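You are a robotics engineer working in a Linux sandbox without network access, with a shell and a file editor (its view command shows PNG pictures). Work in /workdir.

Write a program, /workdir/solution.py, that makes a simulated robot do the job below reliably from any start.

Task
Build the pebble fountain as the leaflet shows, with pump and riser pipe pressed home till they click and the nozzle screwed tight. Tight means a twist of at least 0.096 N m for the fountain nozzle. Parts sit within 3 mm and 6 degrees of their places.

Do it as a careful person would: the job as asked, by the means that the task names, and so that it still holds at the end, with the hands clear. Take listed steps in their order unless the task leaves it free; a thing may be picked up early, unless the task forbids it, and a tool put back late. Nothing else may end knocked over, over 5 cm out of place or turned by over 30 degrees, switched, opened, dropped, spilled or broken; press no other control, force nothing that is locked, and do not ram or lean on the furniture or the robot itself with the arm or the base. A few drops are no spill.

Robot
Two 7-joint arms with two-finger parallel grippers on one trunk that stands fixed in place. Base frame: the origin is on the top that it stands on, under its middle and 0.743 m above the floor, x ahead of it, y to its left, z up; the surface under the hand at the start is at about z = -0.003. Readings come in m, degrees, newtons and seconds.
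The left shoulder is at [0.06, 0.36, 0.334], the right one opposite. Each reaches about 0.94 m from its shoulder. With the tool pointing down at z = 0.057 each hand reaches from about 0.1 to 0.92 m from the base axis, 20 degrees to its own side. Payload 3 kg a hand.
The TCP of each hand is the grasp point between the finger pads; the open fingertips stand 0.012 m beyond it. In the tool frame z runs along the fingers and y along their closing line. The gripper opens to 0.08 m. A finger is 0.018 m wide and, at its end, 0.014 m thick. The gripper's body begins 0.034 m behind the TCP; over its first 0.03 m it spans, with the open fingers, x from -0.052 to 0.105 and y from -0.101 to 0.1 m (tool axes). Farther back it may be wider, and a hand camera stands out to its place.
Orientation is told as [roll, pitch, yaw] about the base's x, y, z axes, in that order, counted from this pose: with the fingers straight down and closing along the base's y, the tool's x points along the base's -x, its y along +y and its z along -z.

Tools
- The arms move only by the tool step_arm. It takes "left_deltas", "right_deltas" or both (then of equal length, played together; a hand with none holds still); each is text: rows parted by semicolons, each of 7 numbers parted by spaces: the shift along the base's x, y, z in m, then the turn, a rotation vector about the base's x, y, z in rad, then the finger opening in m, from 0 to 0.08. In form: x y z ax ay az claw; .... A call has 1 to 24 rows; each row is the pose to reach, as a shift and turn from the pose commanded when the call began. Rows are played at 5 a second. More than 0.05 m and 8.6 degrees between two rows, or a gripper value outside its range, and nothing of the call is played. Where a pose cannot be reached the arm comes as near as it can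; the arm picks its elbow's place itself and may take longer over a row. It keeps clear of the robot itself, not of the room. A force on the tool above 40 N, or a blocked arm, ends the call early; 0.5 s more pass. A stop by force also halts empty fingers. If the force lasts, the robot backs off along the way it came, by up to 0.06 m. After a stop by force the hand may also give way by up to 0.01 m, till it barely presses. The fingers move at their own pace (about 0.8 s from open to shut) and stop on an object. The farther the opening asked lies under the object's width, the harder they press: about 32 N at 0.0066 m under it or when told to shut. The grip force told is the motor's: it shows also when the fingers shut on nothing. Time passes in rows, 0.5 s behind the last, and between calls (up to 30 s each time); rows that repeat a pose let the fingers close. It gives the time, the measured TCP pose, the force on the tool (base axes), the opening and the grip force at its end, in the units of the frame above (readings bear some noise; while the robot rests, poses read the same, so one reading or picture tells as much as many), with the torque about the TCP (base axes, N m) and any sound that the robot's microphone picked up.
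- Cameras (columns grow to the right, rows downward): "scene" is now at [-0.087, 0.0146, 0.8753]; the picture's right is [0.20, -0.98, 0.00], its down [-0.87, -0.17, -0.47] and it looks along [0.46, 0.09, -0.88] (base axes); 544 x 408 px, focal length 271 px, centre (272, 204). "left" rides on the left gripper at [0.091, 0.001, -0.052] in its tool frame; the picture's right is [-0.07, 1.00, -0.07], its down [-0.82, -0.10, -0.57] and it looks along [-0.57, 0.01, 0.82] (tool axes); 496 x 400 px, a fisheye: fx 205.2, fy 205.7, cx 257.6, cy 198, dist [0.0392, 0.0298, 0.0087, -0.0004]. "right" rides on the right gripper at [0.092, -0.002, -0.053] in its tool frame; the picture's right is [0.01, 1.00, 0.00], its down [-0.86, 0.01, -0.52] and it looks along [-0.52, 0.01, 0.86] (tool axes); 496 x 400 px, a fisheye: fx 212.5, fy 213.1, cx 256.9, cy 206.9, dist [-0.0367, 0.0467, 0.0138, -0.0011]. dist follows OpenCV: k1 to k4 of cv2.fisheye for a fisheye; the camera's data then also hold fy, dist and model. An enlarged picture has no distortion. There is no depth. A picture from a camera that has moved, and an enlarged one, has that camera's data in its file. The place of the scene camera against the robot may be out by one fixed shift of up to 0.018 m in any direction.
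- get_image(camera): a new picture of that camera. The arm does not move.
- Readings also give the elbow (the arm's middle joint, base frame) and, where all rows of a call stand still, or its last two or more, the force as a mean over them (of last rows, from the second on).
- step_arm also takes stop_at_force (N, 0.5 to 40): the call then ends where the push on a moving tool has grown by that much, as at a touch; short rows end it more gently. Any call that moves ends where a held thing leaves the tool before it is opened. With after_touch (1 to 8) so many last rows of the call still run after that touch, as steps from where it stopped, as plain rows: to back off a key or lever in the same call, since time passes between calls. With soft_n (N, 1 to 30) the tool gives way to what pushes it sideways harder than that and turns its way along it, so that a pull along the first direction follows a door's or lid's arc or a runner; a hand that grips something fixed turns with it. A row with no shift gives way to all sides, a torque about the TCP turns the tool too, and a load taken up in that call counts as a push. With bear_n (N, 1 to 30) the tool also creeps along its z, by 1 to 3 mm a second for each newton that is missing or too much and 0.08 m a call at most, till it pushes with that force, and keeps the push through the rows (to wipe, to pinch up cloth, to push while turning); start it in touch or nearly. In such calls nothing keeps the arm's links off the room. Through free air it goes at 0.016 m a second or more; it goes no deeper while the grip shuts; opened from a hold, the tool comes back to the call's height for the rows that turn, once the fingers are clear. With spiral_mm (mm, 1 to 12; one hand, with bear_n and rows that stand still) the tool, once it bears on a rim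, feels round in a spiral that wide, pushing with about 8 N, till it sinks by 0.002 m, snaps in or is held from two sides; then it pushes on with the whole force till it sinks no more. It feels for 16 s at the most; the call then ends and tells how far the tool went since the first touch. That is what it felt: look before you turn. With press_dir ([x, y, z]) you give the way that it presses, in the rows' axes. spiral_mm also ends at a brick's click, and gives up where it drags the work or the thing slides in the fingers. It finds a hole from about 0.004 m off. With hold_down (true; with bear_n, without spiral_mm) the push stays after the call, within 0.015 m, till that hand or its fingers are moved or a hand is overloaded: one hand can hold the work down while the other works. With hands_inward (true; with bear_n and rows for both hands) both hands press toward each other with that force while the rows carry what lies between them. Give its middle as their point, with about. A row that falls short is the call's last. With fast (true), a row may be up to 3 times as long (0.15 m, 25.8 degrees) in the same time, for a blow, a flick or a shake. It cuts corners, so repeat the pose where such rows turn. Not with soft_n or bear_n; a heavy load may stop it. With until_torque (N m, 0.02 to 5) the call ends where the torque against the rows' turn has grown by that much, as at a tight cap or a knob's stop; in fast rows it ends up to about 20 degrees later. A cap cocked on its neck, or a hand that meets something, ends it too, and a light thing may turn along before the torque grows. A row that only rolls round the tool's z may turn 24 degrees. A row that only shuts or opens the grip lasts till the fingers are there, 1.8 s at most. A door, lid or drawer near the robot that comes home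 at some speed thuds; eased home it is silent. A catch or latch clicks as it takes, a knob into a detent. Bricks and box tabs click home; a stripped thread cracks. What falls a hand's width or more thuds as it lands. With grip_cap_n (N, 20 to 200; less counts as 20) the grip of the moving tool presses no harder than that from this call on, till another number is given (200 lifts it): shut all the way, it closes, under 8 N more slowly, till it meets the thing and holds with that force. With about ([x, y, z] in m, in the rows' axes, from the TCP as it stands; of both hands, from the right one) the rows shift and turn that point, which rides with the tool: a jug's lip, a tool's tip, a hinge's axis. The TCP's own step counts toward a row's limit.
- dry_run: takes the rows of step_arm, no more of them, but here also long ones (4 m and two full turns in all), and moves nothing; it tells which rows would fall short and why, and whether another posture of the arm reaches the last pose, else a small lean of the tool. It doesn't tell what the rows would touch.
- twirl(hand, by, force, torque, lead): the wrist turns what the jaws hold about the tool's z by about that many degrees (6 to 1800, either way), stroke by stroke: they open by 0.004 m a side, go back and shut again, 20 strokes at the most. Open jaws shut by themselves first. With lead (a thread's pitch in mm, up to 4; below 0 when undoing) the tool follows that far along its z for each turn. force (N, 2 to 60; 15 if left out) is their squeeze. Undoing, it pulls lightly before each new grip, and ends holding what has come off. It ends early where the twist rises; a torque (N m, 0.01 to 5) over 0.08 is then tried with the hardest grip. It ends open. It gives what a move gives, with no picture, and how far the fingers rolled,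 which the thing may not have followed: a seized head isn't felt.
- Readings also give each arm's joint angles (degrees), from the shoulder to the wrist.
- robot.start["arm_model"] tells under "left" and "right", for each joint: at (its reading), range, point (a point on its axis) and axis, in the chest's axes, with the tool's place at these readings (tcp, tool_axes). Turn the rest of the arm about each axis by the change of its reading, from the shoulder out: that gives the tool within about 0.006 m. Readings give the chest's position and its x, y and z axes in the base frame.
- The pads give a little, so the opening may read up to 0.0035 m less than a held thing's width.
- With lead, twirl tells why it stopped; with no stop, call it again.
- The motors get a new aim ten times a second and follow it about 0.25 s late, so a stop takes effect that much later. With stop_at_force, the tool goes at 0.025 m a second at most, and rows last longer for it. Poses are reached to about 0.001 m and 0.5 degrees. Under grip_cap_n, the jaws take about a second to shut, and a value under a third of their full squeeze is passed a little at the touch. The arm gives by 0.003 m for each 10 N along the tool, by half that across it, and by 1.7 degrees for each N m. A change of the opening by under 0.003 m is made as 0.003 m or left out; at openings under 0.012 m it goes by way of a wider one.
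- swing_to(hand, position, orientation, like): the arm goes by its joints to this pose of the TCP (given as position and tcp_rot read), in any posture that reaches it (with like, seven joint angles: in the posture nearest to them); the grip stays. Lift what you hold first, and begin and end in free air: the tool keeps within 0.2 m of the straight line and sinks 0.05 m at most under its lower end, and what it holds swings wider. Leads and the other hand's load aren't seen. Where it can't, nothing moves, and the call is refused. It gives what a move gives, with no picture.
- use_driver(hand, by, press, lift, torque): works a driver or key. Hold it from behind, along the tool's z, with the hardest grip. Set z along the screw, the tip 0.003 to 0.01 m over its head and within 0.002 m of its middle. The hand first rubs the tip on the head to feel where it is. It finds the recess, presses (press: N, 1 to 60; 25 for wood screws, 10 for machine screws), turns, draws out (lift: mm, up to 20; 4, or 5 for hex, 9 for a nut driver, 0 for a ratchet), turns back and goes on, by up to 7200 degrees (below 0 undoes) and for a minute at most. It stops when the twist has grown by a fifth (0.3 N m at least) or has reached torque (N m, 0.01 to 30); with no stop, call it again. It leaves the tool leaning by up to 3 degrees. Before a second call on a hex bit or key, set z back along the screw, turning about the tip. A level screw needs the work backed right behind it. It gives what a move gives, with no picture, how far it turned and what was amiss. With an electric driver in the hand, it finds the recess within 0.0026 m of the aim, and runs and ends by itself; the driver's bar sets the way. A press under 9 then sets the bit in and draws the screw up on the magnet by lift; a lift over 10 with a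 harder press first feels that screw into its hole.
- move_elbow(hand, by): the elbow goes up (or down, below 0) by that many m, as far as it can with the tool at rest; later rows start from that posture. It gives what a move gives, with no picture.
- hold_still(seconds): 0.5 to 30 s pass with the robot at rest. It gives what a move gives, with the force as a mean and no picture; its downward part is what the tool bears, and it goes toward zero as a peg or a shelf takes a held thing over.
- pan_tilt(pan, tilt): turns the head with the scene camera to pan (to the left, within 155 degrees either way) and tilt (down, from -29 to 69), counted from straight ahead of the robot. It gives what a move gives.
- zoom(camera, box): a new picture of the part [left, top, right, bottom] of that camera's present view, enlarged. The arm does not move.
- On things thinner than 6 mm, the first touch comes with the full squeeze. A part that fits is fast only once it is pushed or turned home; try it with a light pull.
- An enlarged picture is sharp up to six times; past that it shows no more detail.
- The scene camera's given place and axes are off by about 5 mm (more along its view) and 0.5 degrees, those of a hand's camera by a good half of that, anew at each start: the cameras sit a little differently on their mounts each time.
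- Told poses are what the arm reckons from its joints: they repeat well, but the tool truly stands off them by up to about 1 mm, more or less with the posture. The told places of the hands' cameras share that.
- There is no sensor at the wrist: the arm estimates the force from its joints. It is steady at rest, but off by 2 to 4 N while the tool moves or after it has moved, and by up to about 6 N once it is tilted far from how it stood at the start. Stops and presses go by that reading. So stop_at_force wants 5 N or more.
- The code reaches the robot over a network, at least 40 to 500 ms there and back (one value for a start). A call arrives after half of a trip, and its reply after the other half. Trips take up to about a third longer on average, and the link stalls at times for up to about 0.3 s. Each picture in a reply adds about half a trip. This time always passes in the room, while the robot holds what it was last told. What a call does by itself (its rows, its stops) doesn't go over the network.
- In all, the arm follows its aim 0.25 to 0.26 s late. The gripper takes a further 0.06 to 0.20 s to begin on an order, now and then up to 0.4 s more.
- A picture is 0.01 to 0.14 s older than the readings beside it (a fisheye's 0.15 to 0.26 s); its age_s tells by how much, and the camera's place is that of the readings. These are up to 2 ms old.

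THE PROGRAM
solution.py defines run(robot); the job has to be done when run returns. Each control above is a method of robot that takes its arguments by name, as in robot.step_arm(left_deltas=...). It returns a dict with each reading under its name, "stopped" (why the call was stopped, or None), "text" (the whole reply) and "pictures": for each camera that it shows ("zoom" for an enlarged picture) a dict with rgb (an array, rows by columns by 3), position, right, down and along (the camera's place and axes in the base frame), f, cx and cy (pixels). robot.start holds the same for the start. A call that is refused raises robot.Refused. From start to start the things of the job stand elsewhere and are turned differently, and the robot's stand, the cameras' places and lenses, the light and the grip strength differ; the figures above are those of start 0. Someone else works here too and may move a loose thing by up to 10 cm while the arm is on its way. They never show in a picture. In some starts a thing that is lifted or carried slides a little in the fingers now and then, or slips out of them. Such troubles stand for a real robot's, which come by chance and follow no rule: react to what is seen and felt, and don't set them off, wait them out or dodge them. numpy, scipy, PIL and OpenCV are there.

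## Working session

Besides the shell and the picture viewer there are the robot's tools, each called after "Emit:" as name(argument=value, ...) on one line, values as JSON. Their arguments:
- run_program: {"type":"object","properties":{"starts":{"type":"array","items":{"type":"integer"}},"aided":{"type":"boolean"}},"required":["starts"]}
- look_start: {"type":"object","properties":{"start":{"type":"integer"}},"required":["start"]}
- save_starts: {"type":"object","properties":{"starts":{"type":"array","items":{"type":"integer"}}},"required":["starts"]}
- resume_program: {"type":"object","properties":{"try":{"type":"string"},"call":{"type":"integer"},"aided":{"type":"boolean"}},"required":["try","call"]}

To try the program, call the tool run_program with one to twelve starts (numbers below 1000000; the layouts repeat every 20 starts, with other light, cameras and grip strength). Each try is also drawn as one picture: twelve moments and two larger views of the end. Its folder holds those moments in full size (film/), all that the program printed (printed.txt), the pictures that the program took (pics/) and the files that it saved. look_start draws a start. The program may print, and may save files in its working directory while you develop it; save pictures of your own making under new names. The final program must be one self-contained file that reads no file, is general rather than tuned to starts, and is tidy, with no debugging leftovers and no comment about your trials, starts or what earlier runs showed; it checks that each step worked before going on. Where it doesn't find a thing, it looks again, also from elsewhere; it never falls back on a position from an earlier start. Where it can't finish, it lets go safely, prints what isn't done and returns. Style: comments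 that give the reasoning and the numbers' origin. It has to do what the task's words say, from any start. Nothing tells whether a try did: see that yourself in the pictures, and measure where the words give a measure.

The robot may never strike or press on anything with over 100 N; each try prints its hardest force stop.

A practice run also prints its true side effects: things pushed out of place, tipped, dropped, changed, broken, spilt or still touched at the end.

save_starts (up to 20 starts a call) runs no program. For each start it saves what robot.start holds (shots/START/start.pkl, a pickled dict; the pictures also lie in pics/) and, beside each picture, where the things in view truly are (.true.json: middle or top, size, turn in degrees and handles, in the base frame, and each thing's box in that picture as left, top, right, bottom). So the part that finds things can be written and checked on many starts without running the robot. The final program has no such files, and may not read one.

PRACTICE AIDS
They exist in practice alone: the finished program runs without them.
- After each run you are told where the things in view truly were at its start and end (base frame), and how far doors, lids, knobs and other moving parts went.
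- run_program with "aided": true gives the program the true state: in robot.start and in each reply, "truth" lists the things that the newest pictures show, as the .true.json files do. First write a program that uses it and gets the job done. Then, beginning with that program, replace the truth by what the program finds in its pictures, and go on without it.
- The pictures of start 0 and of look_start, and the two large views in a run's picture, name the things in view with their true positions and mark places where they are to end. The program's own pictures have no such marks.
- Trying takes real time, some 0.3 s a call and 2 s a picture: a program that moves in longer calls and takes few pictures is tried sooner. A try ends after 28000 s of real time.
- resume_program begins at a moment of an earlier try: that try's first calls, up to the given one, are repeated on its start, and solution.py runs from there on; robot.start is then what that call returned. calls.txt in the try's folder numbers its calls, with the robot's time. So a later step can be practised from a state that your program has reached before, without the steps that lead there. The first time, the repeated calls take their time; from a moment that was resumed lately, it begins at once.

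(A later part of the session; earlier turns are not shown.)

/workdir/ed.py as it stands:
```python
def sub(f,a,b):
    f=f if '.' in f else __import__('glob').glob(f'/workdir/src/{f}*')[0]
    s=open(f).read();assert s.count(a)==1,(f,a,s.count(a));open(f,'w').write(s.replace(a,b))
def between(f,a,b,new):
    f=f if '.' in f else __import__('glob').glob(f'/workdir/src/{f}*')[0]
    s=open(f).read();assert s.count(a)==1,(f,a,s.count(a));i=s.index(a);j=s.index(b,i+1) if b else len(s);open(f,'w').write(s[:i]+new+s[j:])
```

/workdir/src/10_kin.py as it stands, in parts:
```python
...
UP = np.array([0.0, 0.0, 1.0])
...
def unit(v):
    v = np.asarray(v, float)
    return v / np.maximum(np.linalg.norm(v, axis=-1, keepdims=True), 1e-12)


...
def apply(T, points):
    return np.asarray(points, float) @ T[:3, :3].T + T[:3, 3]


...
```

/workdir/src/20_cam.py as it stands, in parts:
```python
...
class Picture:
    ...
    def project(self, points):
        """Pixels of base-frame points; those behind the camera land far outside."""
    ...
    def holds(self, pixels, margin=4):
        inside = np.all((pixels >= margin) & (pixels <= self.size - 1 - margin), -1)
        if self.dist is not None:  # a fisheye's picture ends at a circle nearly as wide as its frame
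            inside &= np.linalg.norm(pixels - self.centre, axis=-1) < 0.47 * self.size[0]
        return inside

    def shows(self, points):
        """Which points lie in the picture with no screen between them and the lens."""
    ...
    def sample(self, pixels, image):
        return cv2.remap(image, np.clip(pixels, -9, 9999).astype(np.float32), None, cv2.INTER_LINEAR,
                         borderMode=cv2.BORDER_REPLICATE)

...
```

```bash
cd /workdir && cat src/20_cam.py src/30_fit.py
```

```text
# ---------------------------------------------------------------- pictures

DARK_LEVEL = 12.0  # grey levels added before the logarithm, to keep down the grain in the dark
# Hue counts double against lightness: an edge in hue is never a shadow's.
OPPONENT = np.array([[1 / 3, 1 / 3, 1 / 3], [1.5, -1.5, 0], [0.5, 0.5, -1]], np.float32)


class Picture:
    """A picture with its camera.

    `mount` is the correction to the camera's told pose; `screens` are boxes that may hide things.
    """

    def __init__(self, data, mount=np.eye(4), screens=()):
        self.rgb = np.ascontiguousarray(data["rgb"], np.uint8)
        self.size = np.array(self.rgb.shape[1::-1])
        self.told = pose(data["position"], np.array([data["right"], data["down"], data["along"]]).T)
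        self.T = self.told @ mount
        self.focal = np.array([data["f"], data.get("fy", data["f"])])
        self.centre = np.array([data["cx"], data["cy"]]) - 0.5  # told from the picture's corner
        self.dist = data.get("dist")
        self.screens = list(screens)

    @property
    def eye(self):
        return self.T[:3, 3]

    def project(self, points):
        """Pixels of base-frame points; those behind the camera land far outside."""
        c = (np.asarray(points, float) - self.eye) @ self.T[:3, :3]
        if self.dist is None:
            return self.centre + self.focal * c[..., :2] / np.maximum(c[..., 2:], 1e-4)
        r = np.hypot(c[..., 0], c[..., 1]) + 1e-12
        a = np.minimum(np.arctan2(r, c[..., 2]), 1.6)
        a = a * np.polyval(np.r_[self.dist[::-1], 1], a * a)
        return self.centre + self.focal * c[..., :2] * (a / r)[..., None]

    def holds(self, pixels, margin=4):
        inside = np.all((pixels >= margin) & (pixels <= self.size - 1 - margin), -1)
        if self.dist is not None:  # a fisheye's picture ends at a circle nearly as wide as its frame
            inside &= np.linalg.norm(pixels - self.centre, axis=-1) < 0.47 * self.size[0]
        return inside

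    def shows(self, points):
        """Which points lie in the picture with no screen between them and the lens."""
        seen = self.holds(self.project(points))
        if self.screens:
            into = np.linalg.inv(self.screens)
            eye = carried(into, self.eye[None])
            rays = carried(into, points) - eye + 1e-12
            middle, half = -eye / rays, 1 / abs(rays)
            enter, leave = (middle - half).max(2), (middle + half).min(2)
            housing = 0.02 / np.linalg.norm(points - self.eye, axis=1)
            seen &= ~np.any((housing < enter) & (enter < np.minimum(leave, 1)), 0)
        return seen

    def sample(self, pixels, image):
        return cv2.remap(image, np.clip(pixels, -9, 9999).astype(np.float32), None, cv2.INTER_LINEAR,
                         borderMode=cv2.BORDER_REPLICATE)

    def marked(self, points, mask):
        """Which points fall on the true pixels of a mask."""
        pixels = self.project(points)
        u = np.clip(np.rint(pixels), 0, self.size - 1).astype(int)
        return mask[u[..., 1], u[..., 0]] & self.holds(pixels, 0)

    def silhouette(self, clouds, grow=0):
        """The mask of some convex clouds, grown by so many pixels."""
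        mask = np.zeros(self.rgb.shape[:2], np.uint8)
        for cloud in clouds:
            pixels = self.project(cloud)
            if self.holds(pixels, 0).any():
                cv2.fillConvexPoly(mask, cv2.convexHull(np.rint(pixels.clip(-9999, 9999)).astype(np.int32)), 1)
        return cv2.dilate(mask, disc(grow)) > 0

    def smooth(self, blur=1.0):
        return cv2.GaussianBlur(self.rgb.astype(np.float32), (0, 0), blur)


def disc(radius):
    steps = np.arange(-int(radius + 0.5), int(radius + 0.5) + 1)
    return np.uint8(np.hypot(*np.meshgrid(steps, steps)) <= radius + 0.5)


# ---------------------------------------------------------------- edge models

def circle(radius, z, n=48, x=0.0, squash=1.0):
    a = np.arange(n) * 2 * np.pi / n
    return np.c_[x + radius * np.cos(a), squash * radius * np.sin(a), np.full(n, float(z))]


def rectangle(hx, hy, z, x=0.0):
    return np.array([[x + hx, hy, z], [x - hx, hy, z], [x - hx, -hy, z], [x + hx, -hy, z]], float)


def lathe(*profile):
    return np.concatenate([circle(r, z) for r, z in profile])


def slab(hx, hy, low, high, x=0.0, y=0.0):
    return np.r_[rectangle(hx, hy, low, x), rectangle(hx, hy, high, x)] + [0, y, 0]


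def rounded_box(hx, hy, low, high, corner, fillet):
    arc = [(corner - fillet * (1 - np.cos(a)), fillet * (1 - np.sin(a))) for a in np.radians([0, 30, 60, 90])]
    post = np.concatenate([circle(r, z, 12) for r, drop in arc for z in (low + drop, high - drop)])
    return (rectangle(hx - corner, hy - corner, 0)[:, None] + post).reshape(-1, 3)


def along_loop(corners, n, view=np.zeros(3)):
    """n points on a closed polygon, evenly spaced as seen along `view`, with its directions there."""
    sides = np.roll(corners, -1, 0) - corners
    lengths = np.linalg.norm(sides - np.outer(sides @ view, view), axis=1)
    ends = np.cumsum(lengths)
    at = (np.arange(n) + 0.5) * ends[-1] / n
    i = np.searchsorted(ends, at)
    return corners[i] + sides[i] * (1 - (ends[i] - at) / lengths[i])[:, None], unit(sides[i])


def outline(cloud, n=64):
    """The silhouette of a convex cloud, as a function of the eye's place."""
    def edges(eye):
        view = unit(cloud.mean(0) - eye)
        side = unit(np.cross(view, [0.6, 0.8, 0] if abs(view[2]) > 0.5 else UP))
        c = (cloud - eye) @ np.array([side, np.cross(view, side), view]).T
        hull = cv2.convexHull(np.float32(1000 * c[:, :2] / c[:, 2:]), returnPoints=False)
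        return along_loop(cloud[hull[:, 0]], n, view)
    return edges


def rim(corners, n=32, side=0):
    """A level edge: all of it, or only where its outside (1) or inside (-1) faces the eye."""
    points, directions = along_loop(corners, n)

    def edges(eye):
        keep = side * np.sum(np.cross(directions, UP) * (eye - points), 1) >= 0
        return points[keep], directions[keep]
    return edges


def only(edges, test):
    """The edges at those points x, y, z that pass the test."""
    def some(eye):
        points, directions = edges(eye)
        return points[test(*points.T)], directions[test(*points.T)]
    return some


def model_edges(shape, T, scale, picture):
    """Points and directions, in the base frame, of a shape (a list of edges in mm) at pose T."""
    size = scale / 1000
    found = [edges(apply(inverse(T), picture.eye) / size) for edges in shape]
    points, directions = (np.concatenate(x) for x in zip(*found))
    return apply(T, points * size), directions @ T[:3, :3].T


def edge_pixels(picture, points, directions):
    pixels = picture.project(points)
    tangents = unit(picture.project(points + 1e-4 * directions) - pixels)
    return pixels, tangents[..., ::-1] * [1, -1]


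def pixels_per_mm(picture, point):
    view = unit(point - picture.eye)
    across = np.cross(view, picture.T[:3, :2].T)
    steps = picture.project(point + 0.001 * unit(across)) - picture.project(point)
    return np.linalg.norm(steps, axis=1).mean()


def seek_edges(picture, image, pixels, normals, reach):
    """Along each normal, the offset (px) and contrast of the best edge within about `reach` px."""
    steps = np.arange(-int(2 * reach) - 2, int(2 * reach) + 3.0)
    line = pixels[:, None] + steps[:, None] * normals[:, None]
    tangents = (normals[:, ::-1] * [1, -1])[:, None]
    profile = sum(picture.sample(line + k * tangents, image) for k in (-2, 0, 2)) / 3
    slope = np.linalg.norm((profile[:, 2:] - profile[:, :-2]) @ OPPONENT.T, axis=2)
    before, here, after = slope[:, :-2], slope[:, 1:-1], slope[:, 2:]
    steps = steps[2:-2]
    worth = here * (here >= before) * (here >= after) / (profile[:, 2:-2].mean(2) + DARK_LEVEL)
    pick = np.arange(len(pixels)), np.argmax(np.sqrt(worth) * np.exp(-0.5 * (steps / reach) ** 2), 1)
    bend = np.maximum(2 * here[pick] - before[pick] - after[pick], 1e-6)
    return steps[pick[1]] + np.clip((after[pick] - before[pick]) / (2 * bend), -1, 1), worth[pick]


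def nudged(T, by):
    """T shifted by by[:3] (mm) and turned about its own origin by by[3:6] (degrees)."""
    return pose(T[:3, 3] + by[:3] / 1000, from_rotvec(np.radians(by[3:6])) @ T[:3, :3])


def doubt(across=0.0, height=0.0, tilt=0.0, yaw=0.0, size=0.0, mount=(0.0, 0.0)):
    """How far a first guess may be out: mm, degrees and percent; the mount in mm and degrees."""
    return np.r_[across, across, height, tilt, tilt, yaw, size, np.repeat(mount, 3)] + 1e-5


class Fit:
    """A shape laid onto the edges in some pictures, by robust least squares.

    `reach` (mm) is how far from the first guess edges are sought; it narrows round by round.
    `support` is the share of the shape's visible edges that the pictures then bear out.
    """

    def __init__(self, shape, pictures, T, scale, sigma, reach=3.0):
        self.shape, self.pictures = shape, pictures
        images = [picture.smooth() for picture in pictures]
        cameras = [picture.T for picture in pictures]
        x = np.zeros(len(sigma))
        reaches = np.r_[reach, np.geomspace(reach, 0.3, 2 + int(2.5 * np.log(reach / 0.3))), 0.3]
        for k, reach in enumerate(np.r_[reaches, 0.3]):
            self.T, self.scale = nudged(T, x), scale * (1 + x[6] / 100)
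            for picture, camera in zip(pictures, cameras):
                picture.T = camera @ nudged(np.eye(4), x[7:])
            parts = [self.equations(*pair, reach) for pair in zip(pictures, images)]
            J, miss, contrast = (np.concatenate(column) for column in zip(*parts))
            if k == len(reaches):
                break
            step = np.zeros(len(x))
            for spread in (4.0, 2.0, 1.0, 1.0):
                weight = (contrast / (contrast + 0.05)) ** 2 / (spread + (miss - J @ step) ** 2)
                normal = J.T @ (weight[:, None] * J) + np.diag(sigma ** -2.0)
                step = np.linalg.solve(normal, J.T @ (weight * miss) - x / sigma**2)
            x += step
        self.moved = x
        self.seen = len(miss) / sum(len(model_edges(shape, self.T, 1, picture)[0]) for picture in pictures)
        self.support = np.sum((contrast > 0.03) & (abs(miss) < 2.5)) / max(len(miss), 20)
        self.closeness = np.sum((contrast > 0.03) / (1 + miss**2)) / max(len(miss), 20)

    def equations(self, picture, image, reach):
        """For each edge point: how the unknowns move it, how far off it lies, and its contrast."""
        points, directions = model_edges(self.shape, self.T, self.scale, picture)
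        pixels, normals = edge_pixels(picture, points, directions)
        seen = picture.shows(points)
        if not seen.any():
            return np.zeros((0, 13)), np.zeros(0), np.zeros(0)
        points, pixels, normals = points[seen], pixels[seen], normals[seen]
        reach = max(1.5, reach * pixels_per_mm(picture, points.mean(0)))
        miss, contrast = seek_edges(picture, image, pixels, normals, reach)
        moved = picture.project(points[:, None] + 1e-4 * np.eye(3)) - pixels[:, None]
        slope = 10 * np.sum(moved * normals[:, None], 2)  # px for each mm of shift
        arm, ray, axes = 1000 * (points - self.T[:3, 3]), 1000 * (points - picture.eye), picture.T[:3, :3]
        J = np.c_[slope, np.radians(np.cross(arm, slope)), np.sum(arm * slope, 1) / 100,
                  -slope @ axes, -np.radians(np.cross(ray, slope)) @ axes]
        return J / (0.3 * reach), miss / (0.3 * reach), contrast
```

```bash
cd /workdir && cat src/40_parts.py src/50_find.py src/55_world.py
```

```text
# ---------------------------------------------------------------- the kit

class Kind:
    """A sort of part, in mm, with its origin in the middle of its underside.

    solids: convex clouds, the main body first; rims: further edges that show in pictures;
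    period: the turn (degrees) after which it looks the same, 0 if it is round;
    grip: the height of the TCP when it is taken from above; leans: how the hand may lean to fit it.
    """

    def __init__(self, name, colour, solids, rims=(), period=0, grip=13, leans=(0,)):
        self.name, self.colour, self.solids = name, np.array(colour).T, solids
        self.period, self.grip, self.leans = period, grip, leans
        self.shape = [outline(solids[0])] + [outline(s, 96 // max(3, len(solids))) for s in solids[1:]] + list(rims)
        self.height = max(solid[:, 2].max() for solid in solids)
        self.radius = np.hypot(*solids[0].T[:2]).max()


def pebble(name, colour, half_length, half_width, height, waves):
    """A blunt ellipsoid with a hole; `waves` are the 3rd and 4th harmonics (percent) of its outline."""
    a = np.arange(48) * 2 * np.pi / 48
    uneven = 1 + np.dot(waves, [np.cos(3 * a), np.sin(3 * a), np.cos(4 * a), np.sin(4 * a)]) / 100
    loop = circle(1, 0) * [half_length, half_width, 0] * uneven[:, None]
    cloud = np.concatenate([loop * (1 - v**4) ** 0.2 + UP * height * (1 + v) / 2
                            for v in np.sin(np.linspace(-1.45, 1.45, 13))])
    return Kind(name + " pebble", colour, [cloud], [rim(circle(6.45, height - 0.3))], 360, leans=THREADING)


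# Colours are ranges of a part's tones (see `tones`) less the mat's, which takes out the light.
ANY = (-9, 9)
PALE, STONE, DARK = ([(-0.35, 0.15), (-0.35, 0.2), lightness] for lightness in ((0, 9), (-0.5, 0.65), (-9, 0.1)))
BLUE, BRICK, OCHRE = [ANY, (-9, -0.25), ANY], [(-9, -0.4), ANY, ANY], [ANY, (0.2, 9), ANY]
WOOD, METAL = [(-9, -0.05), (-0.05, 9), (-0.2, 9)], [ANY, ANY, ANY]

# Leaning by 45 degrees lets the pipe pass beside the palm, so a part can be taken down along it.
# Leaning the other way keeps the palm off the finished stack when the candles go in.
THREADING, BESIDE_STACK = (45, 0, 20, -20), (-20,)

# Sizes were measured on enlarged pictures of the parts. A kit is larger or smaller than this by a
# few percent as a whole; that factor is measured on the basin.
BASIN = Kind("basin", PALE, [rounded_box(125.8, 72.7, 3.6, 62.4, 9.9, 3.9)], period=180)
# The black frames on the basin's floor that take the pump and the two filters.
BAYS = [only(outline(slab(50.9, 20.7, 9.4, 17.8)), lambda x, y, z: abs(x) > 26)] + [
    rim(rectangle(half, 17.9, z, x), 32, side)
    for half, x, top in ((21.7, 0, 15), (10.2, 37.7, 17.8), (10.2, -37.7, 17.8)) for z, side in ((9.4, -1), (top, 1))]
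PEGS = ((-19.3, -24), (38.6, -24), (96.5, -24), (-67.5, 14.5), (9.6, 24), (67.5, 24))
BOARD = Kind("board", WOOD, [slab(120.5, 48.2, 0, 9.6)] + [lathe((5.3, 9.6), (5.3, 19)) + [x, y, 0] for x, y in PEGS],
             period=360)
PUMP = Kind("pump", DARK, [rounded_box(21.25, 17.4, 0, 29, 2.8, 2.8), lathe((4.3, 29), (4.3, 37.7), (3.4, 38.7))],
            period=180, grip=24)
FILTER = Kind("filter", BLUE, [rounded_box(9.65, 17.4, 0, 32.9, 1.9, 1.9)], period=180, grip=28)
PIPE = Kind("pipe", METAL, [lathe((7.65, 0), (7.65, 11.7)), lathe((5.8, 12), (5.8, 161.8), (4.6, 163.8)),
                            lathe((3.8, 165), (3.8, 172), (3.1, 173))], grip=152)
DECK = Kind("deck", DARK, [slab(117.3, 64.2, 0, 3.9), lathe((14.4, 3.9), (14.4, 19.3))], [rim(circle(6.3, 19.3))],
            180, 20.5, (45,))
RING = Kind("ring", METAL, [lathe((9.8, 0), (10.6, 0.8), (10.6, 10.8), (9.8, 11.6))], [rim(circle(6.3, 11.6))],
            leans=THREADING)
NOZZLE = Kind("nozzle", METAL, [lathe((12, 0), (12.5, 0.5), (12.5, 13.3)), lathe((8.7, 22.8), (8.7, 23.3))],
              [rim(circle(7.2, 23.3), 16)], grip=14)
CUP = Kind("cup", METAL, [lathe((22.55, 0), (22.55, 12.6))], [rim(circle(19.2, 12.6))], grip=19, leans=BESIDE_STACK)
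LIGHT = Kind("tea light", PALE, [lathe((18.4, 0), (18.4, 15.4))], [rim(circle(18.4, 15.4), 32, 1)],
             grip=22, leans=BESIDE_STACK)
GREY = pebble("grey", STONE, 59.6, 26.8, 17.4, (2, -2.2, 0.4, 1.3))
RED = pebble("red", BRICK, 52, 25.5, 17.4, (3.3, -0.3, -1.3, -0.3))
WHITE = pebble("white", PALE, 44.4, 23.8, 16.4, (0.4, 3.2, 0.2, 1.2))
BLACK = pebble("black", DARK, 38.1, 22.2, 16.4, (-2.7, 1.5, -0.2, 1.3))
YELLOW = pebble("yellow", OCHRE, 31.8, 20.4, 15.4, (-3, -1.2, 1, 0))

# The leaflet's steps in their order: the part, then its place in the basin's frame (mm along the
# basin, mm above the table) and its turn in the leaflet's view from above (degrees).
STEPS = [(PUMP, 0, 10.3, 0), (FILTER, -37.7, 10.3, 0), (FILTER, 37.7, 10.3, 0), (PIPE, 0, 39, 0),
         (DECK, 0, 52.7, 0), (GREY, 0, 72.3, 0),
         (RING, 0, 89.3, 0), (RED, 0, 100.9, 25), (RING, 0, 118.3, 0), (WHITE, 0, 129.9, -20),
         (RING, 0, 146.3, 0), (BLACK, 0, 157.9, 15), (RING, 0, 174.3, 0), (YELLOW, 0, 185.9, -10),
         (NOZZLE, 0, 203.3, 0), (CUP, -88, 56.6, 0), (CUP, 88, 56.6, 0), (LIGHT, -88, 60.5, 0), (LIGHT, 88, 60.5, 0)]


# ---------------------------------------------------------------- finding things

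# The stretch of table that is mapped (m): all that the hands can reach.
MAP_FROM, MAP_TO = np.array([-0.3, -1.1]), np.array([1.1, 1.1])
FINE, COARSE = 0.002, 0.01


def map_cells(step, z):
    x, y = (low + step * np.arange(round((high - low) / step)) for low, high in zip(MAP_FROM, MAP_TO))
    return np.stack(np.meshgrid(x, y, [z], indexing="ij"), -1)[:, :, 0]


def tones(picture):
    """For each pixel, in logarithms: green over red, green over blue, and lightness."""
    log = np.log(picture.smooth() + DARK_LEVEL)
    return np.dstack([log[..., 1] - log[..., 0], log[..., 1] - log[..., 2], log.mean(2)])


# How far the tones of a bare surface stray: shade changes its lightness far more than its hue.
MAT_SPREAD, WOOD_SPREAD = np.array([0.08, 0.12, 1.1]), np.array([0.1, 0.18, 0.3])


def mat_tone(picture, table):
    """The mat is the greenest of the common tones on the table ahead."""
    points = map_cells(0.02, table)[20:48, 30:80].reshape(-1, 3)
    found = picture.sample(picture.project(points[picture.shows(points)])[None], tones(picture))[0]
    scaled = found / MAT_SPREAD
    common = cKDTree(scaled).query_ball_point(scaled, 0.5, return_length=True)
    return found[np.argmax(common * (common > common.max() / 4) * np.exp(10 * found[:, 0]))]


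def against(picture, tone, spread):
    """The pixels' tones less a surface's, which first settles on this picture, and where they match it."""
    off = tones(picture) - tone
    for _ in range(2):
        near = off[::4, ::4][np.linalg.norm(off[::4, ::4] / spread, axis=2) < 1]
        if len(near) > 300:
            off -= np.median(near, 0)
    # Shade goes deeper than sheen goes bright.
    return off, np.linalg.norm(np.maximum(off * [1, 1, 1.5], -off) / spread, axis=2) < 1


class Thing:
    def __init__(self, kind, T, scale, quality=1.0):
        self.kind, self.T, self.scale, self.quality = kind, T, scale, quality

    @property
    def place(self):
        return self.T[:3, 3]

    def solids(self):
        return [apply(self.T, solid * self.scale / 1000) for solid in self.kind.solids]

    def boxes(self):
        return [self.T @ box(*(self.scale * np.array([s.min(0), s.max(0)]).T)) for s in self.kind.solids]

    def footprint(self):
        return cv2.convexHull(np.float32(1000 * self.solids()[0][:, :2]))

    def overlaps(self, other):
        a, b = self.footprint(), other.footprint()
        return cv2.intersectConvexConvex(a, b)[0] > 0.2 * min(cv2.contourArea(a), cv2.contourArea(b))


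class Search:
    """Looks for parts that stand at height z in one picture; `bare` marks the empty ground in it."""

    def __init__(self, picture, bare, z, within=None):
        self.picture, self.bare, self.z = picture, bare, z
        coarse = map_cells(5 * COARSE, z)
        if within is None:
            within = coarse[picture.holds(picture.project(coarse), 0)]
        low, high = within.min(0) - 0.05, within.max(0) + 0.05
        self.cells = np.stack(np.meshgrid(*(np.arange(low[k], high[k], FINE) for k in (0, 1)), [z],
                                          indexing="ij"), -1)[:, :, 0]
        # Ground that shows through a part's hole (13 mm) does not count as ground.
        ground = cv2.medianBlur(np.uint8(picture.marked(self.cells, bare)), 3)
        self.ground = cv2.morphologyEx(ground, cv2.MORPH_OPEN, disc(0.007 / FINE))
        self.tints = picture.sample(picture.project(self.cells), picture.tints)
        self.inland = 1000 * FINE * cv2.distanceTransform(1 - self.ground, cv2.DIST_L2, 5).clip(0, 999)

    def patches(self, kind, step):
        """Groups of places where an island in the ground is about as wide as the part."""
        body = kind.solids[0]
        half_width, height = np.ptp(body[:, :2], axis=0).min() / 2, body[:, 2].max()
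        around = 2 * int((kind.radius + 0.3 * height + 15) / 1000 / FINE) + 1
        # A straight shore leaves this share of ground in the window; an island leaves more.
        shore = 0.5 - self.inland / (1000 * FINE * around)
        fits = cv2.blur(np.float32(self.ground), (around, around)) > shore + 0.05
        fits &= (self.inland > 0.75 * half_width) & (self.inland < 1.15 * half_width + 0.5 * height + 3)
        coloured = np.all((self.tints > kind.colour[0]) & (self.tints < kind.colour[1]), 2)
        fits &= cv2.blur(np.float32(coloured), (int(half_width / 500 / FINE),) * 2) > 0.3
        every = max(1, round(step / 1000 / FINE))
        labels, count = ndimage.label(fits[::every, ::every], np.ones((3, 3)))
        eye = self.picture.eye
        for label, window in enumerate(ndimage.find_objects(labels), 1):
            places = self.cells[::every, ::every][window][labels[window] == label]
            yield places + (eye - places) * [1, 1, 0] * height / 2000 / (eye[2] - self.z)

    def best_match(self, kind, scale, places, step, image):
        """The place and turn at which the part's edges meet the most contrast."""
        picture, middle = self.picture, places.mean(0)
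        apart = max(1.0, 0.8 * step * pixels_per_mm(picture, middle))
        best = 0, None, scale
        for yaw in np.linspace(0, 180, int(kind.radius / step) + 4 if kind.period else 1, endpoint=False):
            points, directions = (x[::3] for x in model_edges(kind.shape, upright(middle, yaw), scale, picture))
            across = apart * edge_pixels(picture, points, directions)[1]
            pixels = picture.project(points + (places - middle)[:, None])
            change = picture.sample(pixels + across, image) - picture.sample(pixels - across, image)
            contrast = np.linalg.norm(change[..., :3], axis=2)
            score = np.mean((contrast / (contrast + 0.15) + abs(change[..., 3])) * picture.holds(pixels), 1)
            if score.max() > best[0]:
                best = score.max(), upright(places[score.argmax()], yaw), scale
        return best

    def standing_free(self, thing):
        """The share of a thing's silhouette that is not ground and has ground just outside it."""
        picture, clouds = self.picture, thing.solids()
        size = pixels_per_mm(picture, thing.place)
        inside, near, far = (picture.silhouette(clouds, grow) for grow in (0, 1.5 + size, 2.5 + 2 * size))
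        return self.bare[far & ~near].mean() * (1 - self.bare[inside].mean()) if inside.any() else 0.0

    def sightings(self, kind, scales):
        """All that may be such a part, each with a quality of up to 1; of several scales, the best is refined."""
        step = max(2.0, kind.radius / 25)
        blur = 0.7 + 0.15 * step
        image = np.dstack([np.log(self.picture.smooth(blur) + DARK_LEVEL) @ OPPONENT.T,
                           cv2.GaussianBlur(np.float32(self.bare), (0, 0), blur)])
        matches = [max((self.best_match(kind, scale, places, step, image) for scale in scales), key=first)
                   for places in self.patches(kind, step)]
        sigma = doubt(across=2 * step, yaw=10 * bool(kind.period), size=len(scales) - 1)
        found = []
        for score, T, scale in sorted(matches, key=first)[-6:]:
            if score > 0.55:
                fit = fit_either_way(kind, [self.picture], T, scale, sigma, step)
                thing = Thing(kind, fit.T, fit.scale)
                thing.quality = fit.closeness * fit.seen ** 0.5 * (0.2 + 0.8 * self.standing_free(thing))
                thing.debug = score, fit.support, fit.closeness, fit.seen, self.standing_free(thing); thing.pic = self.picture
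                found.append(thing)
        return found


def fit_either_way(kind, pictures, T, *more):
    """The two ends of a pebble, or of the board, differ only a little, so both are tried."""
    ways = (0, 180) if kind.period == 360 else (0,)
    return max((Fit(kind.shape, pictures, T @ upright([0, 0, 0], way), *more) for way in ways),
               key=lambda fit: fit.closeness)


# ---------------------------------------------------------------- what is where

LEAST_QUALITY = 0.25


def best_of(things):
    return max(things, key=lambda thing: thing.quality, default=None)


class World:
    """What the program knows of the table, the cameras and the state of the build."""

    def __init__(self):
        self.mounts = {camera: np.eye(4) for camera in HANDS + ("scene",)}
        self.basin = self.board = None
        self.loose = []

    @property
    def table(self):
        return self.basin.place[2] if self.basin else 0.0  # the robot stands on the table's level

    @property
    def scale(self):
        return self.basin.scale

    def spot_basin(self, picture):
        """A first idea of the basin from one picture; its size and the table's height are still open."""
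        basin = best_of(Search(picture, picture.bare, self.table).sightings(BASIN, (0.94, 0.98, 1.02, 1.06)))
        if basin is None or basin.quality < LEAST_QUALITY:
            raise Trouble("the basin is not to be seen")
        self.basin = basin

    def line_up_scene(self, pictures):
        """Correct the scene camera's place by the basin, which the hands have measured."""
        whole, tiles = pictures[0], pictures[1:]
        seen = best_of(Search(whole, whole.bare, self.table).sightings(BASIN, self.scale * np.array([0.97, 1, 1.03])))
        eye = self.basin.place + (whole.eye - seen.place) * self.scale / seen.scale
        for tile in tiles:
            tile.T = pose(eye, whole.T[:3, :3])
        Fit(BASIN.shape + BAYS, tiles, self.basin.T, self.scale, doubt(mount=(10, 0.3)))
        self.mounts["scene"] = inverse(tiles[0].told) @ tiles[0].T

    def searches_on(self, thing, height, pictures):
        """Searches for what stands on the flat top of a thing."""
        top = apply(thing.T, rectangle(*thing.kind.solids[0].max(0)[:2], height) * self.scale / 1000)
        spots = top[2] + np.random.default_rng(0).random((200, 2)) @ (top[[1, 3]] - top[2])
        for picture in pictures:
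            seen = spots[picture.shows(spots)]
            if len(seen) > 20:
                tone = np.median(picture.sample(picture.project(seen)[None], tones(picture))[0], 0)
                bare = picture.bare | picture.silhouette([top]) & against(picture, tone, WOOD_SPREAD)[1]
                # The thing's own narrow sides are ground, too.
                bare = cv2.morphologyEx(np.uint8(bare), cv2.MORPH_CLOSE, disc(2.5 * pixels_per_mm(picture, seen[0])))
                yield Search(picture, bare > 0, top[0, 2], top)

    def find_parts(self, pictures, kinds):
        """Find one loose part for each entry of `kinds`, as far as the pictures show them."""
        on_mat = [Search(picture, picture.bare, self.table) for picture in pictures]
        close = [picture for picture in pictures if not picture.whole]
        boards = sorted((thing for search in on_mat for thing in search.sightings(BOARD, [self.scale])),
                        key=lambda thing: thing.quality)
        fits = [fit_either_way(BOARD, close, board.T, self.scale, doubt(5, yaw=3), 6) for board in boards[-4:]]
        self.board = Thing(BOARD, max(fits, key=lambda fit: fit.closeness).T, self.scale)
        self.debug=[(round(b.quality,2),round(f.closeness,2),b.overlaps(self.board)) for b,f in zip(boards[-4:],fits)]
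        on_board = list(self.searches_on(self.board, 9.6, close))
        found = []
        for kind in set(kinds):
            for search in on_mat + on_board:
                if kind is DECK or not search.picture.whole:
                    found += [thing for thing in search.sightings(kind, [self.scale])
                              if thing.overlaps(self.board) == (search in on_board)]
        self.all = found
        wanted, self.loose = list(kinds), []
        for thing in sorted(found, key=lambda thing: -thing.quality):
            if (thing.kind in wanted and thing.quality > LEAST_QUALITY
                    and not any(thing.overlaps(other) for other in self.loose + [self.basin])):
                wanted.remove(thing.kind)
                self.loose.append(thing)
        return wanted
```

```bash
cd /workdir && cat lib.py t6.py ed.py exp_common.py e4.py exp.sh; ls runs | tail -30; ls tmp | head -50
```

```text
import glob,pickle,time,sys
for f in sorted(glob.glob('src/*.py')): exec(compile(open(f).read(),f,'exec'))
from mont import mont
np.set_printoptions(suppress=True,precision=2,linewidth=200)
SURV=sorted(glob.glob('runs/02[78]_start*/survey.pkl'))
STARTS=[int(f[14:16]) for f in SURV]
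def surv(s): return pickle.load(open([f for f in SURV if f'start{s}/' in f][0],'rb'))
def survpics(S):
    K={h:Kinematics(S['start'],h) for h in HANDS};out=[]
    for cam,key,d,L in S['pics']:
        sc=cubes(POST_BALLS[:-1])
        for h in HANDS:
            T,u,f,_=arm_balls(K[h],L[h+'_joint angles'])
            sc+=cubes(np.r_[u[0],f[0],stand_balls(K[h].shoulder)])+[T[0]@B for B in PALM+fingers(.08)]
        p=Picture(d,screens=sc);p.camera=cam;p.whole=key!='zoom';out.append(p)
    return out
def drawon(pic,things,gamma=.7,label=True):
    im=(255*(pic.rgb[:,:,::-1]/255.)**gamma).astype(np.uint8)
    for t in things:
        P,_=model_edges(t.kind.shape if hasattr(t,'kind') else t.shape,t.T,t.scale,pic)
        U=pic.project(P)[pic.shows(P)]
        for u in U: cv2.circle(im,tuple((u*16).round().astype(int)),14,(255,0,255),-1,cv2.LINE_AA,4)
        if len(U) and label and hasattr(t,'kind'): cv2.putText(im,'%s %.2f'%(t.kind.name[:3],t.quality),tuple(U.max(0).astype(int)),0,.4,(0,255,255),1)
    return im
NAMES={'fountain basin':BASIN,'filter cartridge':FILTER,'candle cup':CUP,'white pebble':WHITE,'grey pebble':GREY,'fountain deck':DECK,'black pebble':BLACK,'red pebble':RED,'tea light':LIGHT,'spacer ring':RING,'fountain pump':PUMP,'yellow pebble':YELLOW}
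def trueworld(s):
    S=surv(s);P=survpics(S);tr=S['truth'][0]
    for p in P:
        if p.whole: tone=mat_tone(p,0)
        p.tints,p.bare=against(p,tone,MAT_SPREAD)
    W=World();W.basin=Thing(BASIN,upright([*tr['centre'][:2],tr['foot_top_z'][0]],tr['yaw']),tr['size'][0]/.251)
    W.line_up_scene(P[:9])
    for p in P: p.T=p.told@W.mounts[p.camera];p.screens+=W.basin.boxes()
    return S,P,W
exec(open('learn.py').read())
exec(open('lib.py').read())
from multiprocessing import Pool
cv2.setNumThreads(1)
def one(s):
    t0=time.time()
    S,P,W=trueworld(s)
    miss=W.find_parts(P,[st[0] for st in STEPS])
    bad=[];errs=[]
    for t in S['truth'][1:]:
        d=min([1000*np.linalg.norm(f.place[:2]-t['centre'][:2]) for f in W.loose if f.kind is NAMES[t['name']]],default=999)
        if d>8: bad.append((t['name'],t['centre'],int(d)))
        else: errs.append(d)
    false=best_of(t for t in W.all if not any(t.overlaps(o) for o in W.loose+[W.basin]))
    conf=max((t.quality/o.quality,t.kind.name,o.kind.name) for t in W.all for o in W.loose if t.kind is not o.kind and t.overlaps(o))
    print(s,'%.0fs'%(time.time()-t0),'miss',[k.name for k in miss],bad,'err %.1f'%max(errs),'low',[(t.kind.name,'%.2f'%t.quality) for t in W.loose[-2:]],'false %s %.2f'%(false.kind.name,false.quality),'conf %.2f %s/%s'%conf,[d for d in W.debug if not d[2]],flush=True)
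    row=[]
    for t in sorted(W.loose,key=lambda t:t.kind.name):
        u=t.pic.project(t.place);r=pixels_per_mm(t.pic,t.place)*(t.kind.radius+15)
        row.append(cv2.resize(cv2.getRectSubPix(t.pic.rgb[:,:,::-1].copy(),(int(2*r),)*2,tuple(u)),(80,80)))
    pickle.dump(dict(basin=W.basin.T,scale=W.scale,board=W.board.T,loose=[(t.kind.name,t.T,P.index(t.pic)) for t in W.loose]),open(f'tmp/w{s}.pkl','wb'))
    return np.hstack(row)
with Pool(2) as p: ims=p.map(one,[int(a) for a in sys.argv[1:]] or STARTS,1)
mont(ims,'tmp/a.png',1,1)
def sub(f,a,b):
    f=f if '.' in f else __import__('glob').glob(f'/workdir/src/{f}*')[0]
    s=open(f).read();assert s.count(a)==1,(f,a,s.count(a));open(f,'w').write(s.replace(a,b))
def between(f,a,b,new):
    f=f if '.' in f else __import__('glob').glob(f'/workdir/src/{f}*')[0]
    s=open(f).read();assert s.count(a)==1,(f,a,s.count(a));i=s.index(a);j=s.index(b,i+1) if b else len(s);open(f,'w').write(s[:i]+new+s[j:])

import pickle,time
np.set_printoptions(suppress=True,precision=2,linewidth=200)
Picture.shows=lambda s,P:s.holds(s.project(P),4)
def peb(a,b,h):
    return np.concatenate([circle(a*np.cos(e)**.6,h/2+h/2*np.sin(e),squash=b/a) for e in np.radians(np.arange(-75,76,15))])
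SH=dict(
 pump=[outline(rounded_box(21.25,17.4,29,2.8)),outline(lathe((4.3,29),(4.3,37.7),(3.4,38.7)),24)],
 filter=[outline(rounded_box(9.65,17.4,32.9,1.9))],
 ring=[outline(lathe((10.6,0),(10.6,11.6))),rim(circle(6.3,11.6))],
 nozzle=[outline(lathe((12,0),(12.5,.5),(12.5,13.3))),rim(circle(8.7,23.3)),rim(circle(7.2,23.3))],
 cup=[outline(lathe((22.55,0),(22.55,12.6))),rim(circle(19.2,12.6))],
 light=[outline(lathe((18.4,0),(18.4,15.4))),rim(circle(18.4,15.4),32,1)],
 tip=[outline(lathe((3.8,165),(3.8,172),(3.1,173))),outline(lathe((5.8,110),(5.8,161.8),(4.6,163.8)))],
 pipe=[outline(lathe((3.8,165),(3.8,172),(3.1,173)),24),outline(lathe((5.8,12),(5.8,161.8),(4.6,163.8))),outline(lathe((7.65,0),(7.65,11.7)),32)],
 deck=[outline(np.r_[rectangle(117.3,64.2,0),rectangle(117.3,64.2,3.9)],100),outline(lathe((14.4,3.9),(14.4,19.3)),32),rim(circle(6.3,19.3))],
 bays=[outline(np.r_[rectangle(50.8,20.8,9.5),rectangle(50.8,20.8,18.1)])]+[rim(rectangle(h,17.9,z,x),32,s) for h,x,t in((21.75,0,15.3),(10.2,37.7,18.1),(10.2,-37.7,18.1)) for z,s in((9.5,-1),(t,1))],
)
for n,d in dict(grey=(58,25.5,17.4),red=(50,24.5,17.4),white=(43.5,23,16.4),black=(36.5,21,16.4),yellow=(31,19.5,15.5)).items(): SH[n]=[outline(peb(*d)),rim(circle(6.4,d[2]))]
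def draw(fit,gamma=.6):
    out=[]
    for pic in fit.pictures:
        im=(255*(pic.rgb[:,:,::-1]/255.)**gamma).astype(np.uint8)
        P,_=model_edges(fit.shape,fit.T,fit.scale,pic)
        for u in pic.project(P)[pic.shows(P)]: cv2.circle(im,tuple((u*16).round().astype(int)),20,(255,0,255),-1,cv2.LINE_AA,4)
        out.append(im[::-1,::-1].copy())
    return out
class X:
    def __init__(s,robot,h='left'):
        s.r=robot;s.h=h;s.last=robot.start
        st=robot.start if 'arm_model' in robot.start else pickle.load(open('/workdir/tmp/start20.pkl','rb'))
        if robot.start['clock']<.01: pickle.dump(dict(st),open('/workdir/tmp/start20.pkl','wb'))
        else: st=pickle.load(open('/workdir/tmp/start20.pkl','rb'))
        s.K={k:Kinematics(st,k) for k in HANDS};s.k=s.K[h]
        s.cam=Picture(st['pictures'][h]);s.mnt=inverse(s.tool(st))@s.cam.told
        s.M=nudged(np.eye(4),np.array([0.87,1.13,2.26,.23,.21,-.17]))
        s.aim=s.tool();s.claw=0 if s.last[h+'_gripper_force']>5 else s.last[h+'_gripper_width'];s.n=0;s.log=[]
    def tool(s,L=None):
        L=L or s.last
        return pose(L[s.h+'_position'],Rotation.from_euler('xyz',L[s.h+'_tcp_rot'],degrees=True).as_matrix()@FINGERS_DOWN)
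    def show(s,tag):
        L=s.last;h=s.h
        known=('clock','position','tcp_rot','contact_force','wrist_torque','gripper_width','gripper_force','joint angles','elbow','chest axes','head pan, tilt','text','pictures','truth','stopped','right_mean force','z of')
        print(tag,'t',L['clock'],np.array(L[h+'_position'])*1000,L[h+'_tcp_rot'],'F',L[h+'_contact_force'],'T',L[h+'_wrist_torque'],'w',L[h+'_gripper_width'],L[h+'_gripper_force'],(L['stopped'] or '')[:90],{k:v for k,v in L.items() if not k.endswith(known) and not k.startswith('stop') and 'mean' not in k})
    def go(s,T=None,claw=None,step=.045,hold=0,**kw):
        if T is None:T=s.aim
        if claw is not None:s.claw=claw
        while True:
            d=T[:3,3]-s.aim[:3,3];w=rotvec(T[:3,:3]@s.aim[:3,:3].T)
            n=int(max(1,np.ceil(np.linalg.norm(d)/step),np.ceil(np.degrees(np.linalg.norm(w))/8)));m=min(24-hold,n)
            rows=[np.r_[d*j/n,w*j/n,s.claw] for j in range(1,m+1)];rows+=[rows[-1]]*hold*(m==n)
            s.last=s.r.step_arm(**{s.h+'_deltas':';'.join(' '.join('%.5f'%v for v in r) for r in rows)},**kw)
            s.aim=pose(s.aim[:3,3]+d*m/n,from_rotvec(w*m/n)@s.aim[:3,:3])
            if s.last['stopped'] or 'bear_n' in kw or 'soft_n' in kw: s.aim=shifted(s.tool(),[0,0,-3e-4*s.last[s.h+'_contact_force'][2]*('bear_n' in kw)])
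            if s.last['stopped'] or m==n: break
        if s.last['stopped'] and not kw: s.show('STOP')
    def by(s,d,**kw): s.go(shifted(s.aim,d),**kw)
    def exact(s,T):
        s.go(T,hold=3,step=.02)
    def swingq(s,h,q):
        q0=np.array(s.last[h+'_joint angles']);P=s.K[h].forward(np.linspace(q0,q,21))[0][:,:3,3]
        try: s.swing1(h,q)
        except s.r.Refused as e:
            print('REFUSED',e,q0,np.array(q),'dev',np.linalg.norm(P-np.linspace(P[0],P[-1],21),axis=1).max(),'sink',P[[0,-1],2].min()-P[:,2].min())
            for qq in np.linspace(q0,q,5)[1:]: s.swing1(h,qq)
    def swing1(s,h,q):
        T=s.K[h].forward(q)[0][0]
        s.last=s.r.swing_to(hand=h,position=T[:3,3].tolist(),orientation=Rotation.from_matrix(T[:3,:3]@FINGERS_DOWN).as_euler('xyz',degrees=True).tolist(),like=[float(v) for v in q])
        if h==s.h:s.aim=T
    def travel(s,T,low=.08,top=.33):
        k=s.k;up=max(0,top-T[2,3]);q=k.postures(T)
        if not len(q): raise Exception('no posture')
        q2=k.follow(q,[0,0,up]);q3=k.follow(q,[0,0,-low]); sl=np.nan_to_num(np.min([k.slack(q),k.slack(q2),k.slack(q3)],0),nan=-99)
        i=np.argmax(np.minimum(sl,15)-.1*abs(q-k.at)[:,:6].sum(1))
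        if sl[i]<4: raise Exception('no slack')
        s.by([0,0,max(0,top-s.aim[2,3])]);s.swingq(s.h,q2[i]);s.go(T,hold=4)
    def pic(s,P=None,size=None,tag=None):
        if P is None: d=s.r.get_image(camera=s.h)['pictures'][s.h]
        else:
            s.cam.T=s.tool()@s.mnt;u,v=s.cam.project(P);z=size/np.linalg.norm(P-s.cam.eye)*s.cam.focal[0]/2
            d=s.r.zoom(camera=s.h,box=[int(max(0,u-z)),int(max(0,v-z)),int(min(496,u+z)),int(min(400,v+z))]);s.truth=d.get('truth');d=d['pictures']['zoom']
        s.log.append((tag,d,s.tool(),s.last[s.h+'_gripper_width']));pickle.dump(s.log,open('log.pkl','wb'))
        if tag: cv2.imwrite(tag+'.png',np.array(d['rgb'])[::-1,::-1,::-1])
        return Picture(d,s.M,s.tool())
    def scene(s,P,size,tag):
        c=Picture(s.r.get_image(camera='scene')['pictures']['scene']);u,v=c.project(P);z=size/np.linalg.norm(P-c.eye)*c.focal[0]/2
        cv2.imwrite(tag+'.png',np.array(s.r.zoom(camera='scene',box=[int(u-z),int(v-z),int(u+z),int(v+z)])['pictures']['zoom']['rgb'])[:,:,::-1])
    def see(s,name,T,size,sig,tag,reach=3,zc=.008):
        f=Fit(SH[name],[s.pic(apply(T,[0,0,zc]),size)],T,1,sig,reach);cv2.imwrite(tag+'.png',draw(f)[0])
        print('  fit',tag,f.T[:3,3]*1000,round(yaw_of(f.T),2),f.moved[:6],round(f.support,2));return f.T
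    def pick(s,name,T,yaw,lean,zg,size,opening,turnable=True,off=(0,0)):
        # yaw relative to part
        G=pose([*off,zg],tool_axes(yaw,lean))
        s.claw=opening
        s.travel(shifted(T@G,[0,0,.06]),.06)
        T=s.see(name,T,size,doubt(5,.2,0,10*turnable),name+'_0',zc=zg)
        s.go(T@G,step=.01,hold=2,stop_at_force=10);s.go(claw=0,hold=6);s.show('grip')
        H=inverse(s.tool())@T
        s.by([0,0,.04],hold=4,step=.02);s.show('lift')
        T2=s.see(name,s.tool()@H,size,doubt(2,.5,1,3*turnable),name+'_1',zc=zg)
        return inverse(s.tool())@T2
BASIN=upright([.40687,.14204,-.003],-99.85)
def at(x,z,yaw=0): return BASIN@upright([x/1000,0,z/1000],yaw)
def run(robot):
    x=X(robot);K=x.K
    rows={}
    for h in HANDS:
        p=robot.start[h+'_position']
        rows[h+'_deltas']=';'.join('%.4f 0 %.4f 0 0 0 0.08'%(min(0,.5-p[0])*j/6,(.42-p[2])*j/6) for j in range(1,7))
    x.last=robot.step_arm(**rows)
    PARK=[-35,-35,0,130,0,85,0]
    for h in HANDS: x.swingq(h,PARK)
    x.last=robot.pan_tilt(pan=0,tilt=66)
    D=[];TR={}
    def keep(cam,r,key):
        D.append((cam,key,r['pictures'][key],{k:v for k,v in x.last.items() if k not in('pictures','text','truth')}))
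        t=r.get('truth')
        for t in (t['things'] if isinstance(t,dict) else t or []): TR[(t['name'],tuple(t.get('centre',t.get('top',[]))))]=t
        return Picture(r['pictures'][key])
    def zoom(cam,c,P):
        u=c.project(P);box=np.r_[np.maximum(u.min(0),0),np.minimum(u.max(0),c.size)].astype(int).tolist()
        keep(cam,robot.zoom(camera=cam,box=box),'zoom')
    c=keep('scene',robot.get_image(camera='scene'),'scene')
    for X_ in (.17,.62):
        for Y in (-.6,-.2,.2,.6): zoom('scene',c,rectangle(.24,.22,0)+[X_,Y,0])
    for h in HANDS:
        for q in ([-45,-16,-3,121,11,104,22],[12,10,13,93,-24,101,-44]):
            x.swingq(h,q);x.last=robot.hold_still(seconds=.5)
            c=keep(h,robot.get_image(camera=h),h);zoom(h,c,circle(.25,0)+c.eye*[1,1,0])
        x.swingq(h,PARK)
    pickle.dump(dict(pics=D,truth=list(TR.values()),start={k:v for k,v in robot.start.items() if k!='pictures'}),open('survey.pkl','wb'))
#!/bin/sh
cat src/10_kin.py src/20_cam.py src/30_fit.py exp_common.py "$1" > solution.py
015_start20
016_start20
017_start20
018_start20
019_start20
020_start20
021_start20
022_start20
023_start20
024_start20
025_start20
026_start20
027_start40
027_start41
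027_start42
027_start43
027_start44
027_start45
027_start46
027_start47
027_start48
027_start49
028_start52
028_start53
028_start54
028_start55
028_start56
028_start57
028_start58
028_start59
a.png
b.png
leaf.png
m20.pkl
m20.png
m21.png
m22.png
m23.png
m24.png
m25.png
m26.png
m27.png
m28.png
m29.png
m30.png
m31.png
pebobs.pkl
prof
start20.pkl
w40.pkl
w41.pkl
w42.pkl
w43.pkl
w44.pkl
w45.pkl
w46.pkl
w47.pkl
w48.pkl
w49.pkl
w52.pkl
w53.pkl
w54.pkl
w55.pkl
w56.pkl
w57.pkl
w58.pkl
w59.pkl
```

View /workdir/start0/pics/000_scene.png

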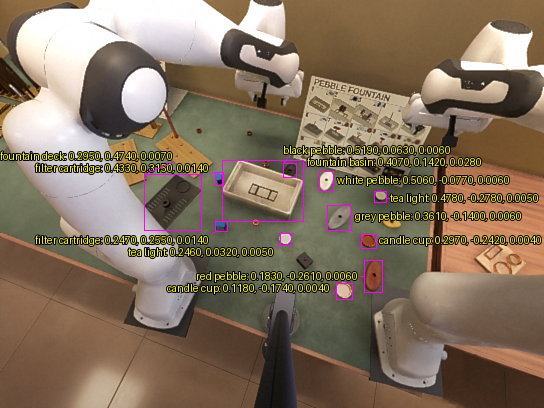

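```bash
cd /workdir && cat > tmp/e.py <<'EOF'
from ed import *
between('20','    def shows(self','    def sample(','''    def shows(self, points):
        """Which points lie in the picture with no screen between them and the lens."""
        seen = self.holds(self.project(points))
        if self.screens and len(points):
            boxes, middle = np.array(self.screens), points.mean(0)
            aside = np.cross(boxes[:, :3, 3] - self.eye, unit(middle - self.eye))
            room = np.linalg.norm(aside, axis=1) - np.linalg.norm(boxes[:, :3, :3], axis=(1, 2))
            housing = 0.02 / np.linalg.norm(points - self.eye, axis=1)
            for into in np.linalg.inv(boxes[room < np.linalg.norm(points - middle, axis=1).max()]):
                rays = into[:3, :3] @ (points - self.eye).T + 1e-12
                closest, half = -apply(into, self.eye)[:, None] / rays, 1 / abs(rays)
                enter, leave = (closest - half).max(0), (closest + half).min(0)
                seen &= (enter < housing) | (enter > np.minimum(leave, 1))
        return seen

''')
sub('30','''    def edges(eye):
        view = unit(cloud.mean(0) - eye)
        side = unit(np.cross(view, [0.6, 0.8, 0] if abs(view[2]) > 0.5 else UP))
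        c = (cloud - eye) @ np.array([side, np.cross(view, side), view]).T
''','''    middle = cloud.mean(0)

    def edges(eye):
        view = unit(middle - eye)
        c = (cloud - eye) @ np.c_[np.linalg.svd(view[None])[2][1:].T, view]
''')
EOF
PYTHONPATH=. python3 tmp/e.py && export OPENBLAS_NUM_THREADS=1 && time python3 t6.py
```

```text
41 18s miss [] [('spacer ring', [0.402, 0.487, 0.014], 134)] err 6.8 low [('yellow pebble', '0.38'), ('pipe', '0.30')] false filter 0.27 conf 0.89 ring/pipe [(np.float64(0.39), np.float64(0.24), False), (np.float64(0.45), np.float64(0.2), False), (np.float64(0.52), np.float64(0.21), False)]
40 21s miss ['cup'] [('candle cup', [0.118, -0.174, 0.004], 192), ('grey pebble', [0.361, -0.14, 0.006], 9)] err 7.7 low [('nozzle', '0.36'), ('pipe', '0.35')] false filter 0.27 conf 0.64 ring/nozzle []
42 22s miss [] [] err 4.3 low [('yellow pebble', '0.51'), ('cup', '0.44')] false pipe 0.26 conf 0.61 ring/nozzle []
43 22s miss [] [] err 5.0 low [('white pebble', '0.49'), ('cup', '0.46')] false filter 0.26 conf 0.51 grey pebble/white pebble []
44 21s miss [] [('spacer ring', [0.317, 0.509, 0.0], 83)] err 4.8 low [('nozzle', '0.40'), ('ring', '0.26')] false pump 0.29 conf 0.69 ring/nozzle []
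45 19s miss ['cup'] [('candle cup', [0.16, -0.264, -0.003], 120)] err 3.9 low [('ring', '0.42'), ('cup', '0.38')] false filter 0.27 conf 0.55 filter/pump []
46 22s miss [] [] err 7.3 low [('deck', '0.50'), ('grey pebble', '0.44')] false pump 0.22 conf 0.57 tea light/grey pebble []
47 21s miss [] [] err 6.2 low [('grey pebble', '0.49'), ('pipe', '0.44')] false filter 0.28 conf 0.56 ring/pipe []
48 18s miss [] [] err 5.6 low [('red pebble', '0.49'), ('pipe', '0.44')] false filter 0.28 conf 0.51 ring/pipe []
49 22s miss [] [] err 4.4 low [('nozzle', '0.53'), ('yellow pebble', '0.49')] false pump 0.20 conf 0.73 ring/nozzle []
52 20s miss [] [] err 4.0 low [('pipe', '0.47'), ('grey pebble', '0.46')] false filter 0.27 conf 0.60 ring/nozzle []
53 18s miss [] [] err 4.7 low [('pipe', '0.44'), ('deck', '0.40')] false filter 0.28 conf 0.55 ring/nozzle []
54 19s miss [] [] err 5.6 low [('cup', '0.49'), ('pipe', '0.42')] false pump 0.27 conf 0.63 ring/nozzle []
55 23s miss [] [] err 3.4 low [('yellow pebble', '0.45'), ('cup', '0.40')] false white pebble 0.23 conf 0.54 ring/nozzle []
56 23s miss [] [] err 4.0 low [('nozzle', '0.52'), ('pipe', '0.48')] false filter 0.26 conf 0.49 ring/pipe []
57 21s miss [] [] err 4.6 low [('grey pebble', '0.49'), ('pipe', '0.37')] false filter 0.27 conf 0.82 ring/pipe []
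58 20s miss [] [] err 7.2 low [('ring', '0.48'), ('cup', '0.28')] false filter 0.28 conf 0.73 ring/nozzle []
59 16s miss [] [] err 4.7 low [('pipe', '0.44'), ('cup', '0.39')] false deck 0.20 conf 0.62 tea light/grey pebble []
real	3m4.044s
user	6m1.827s
sys	0m1.182s
```

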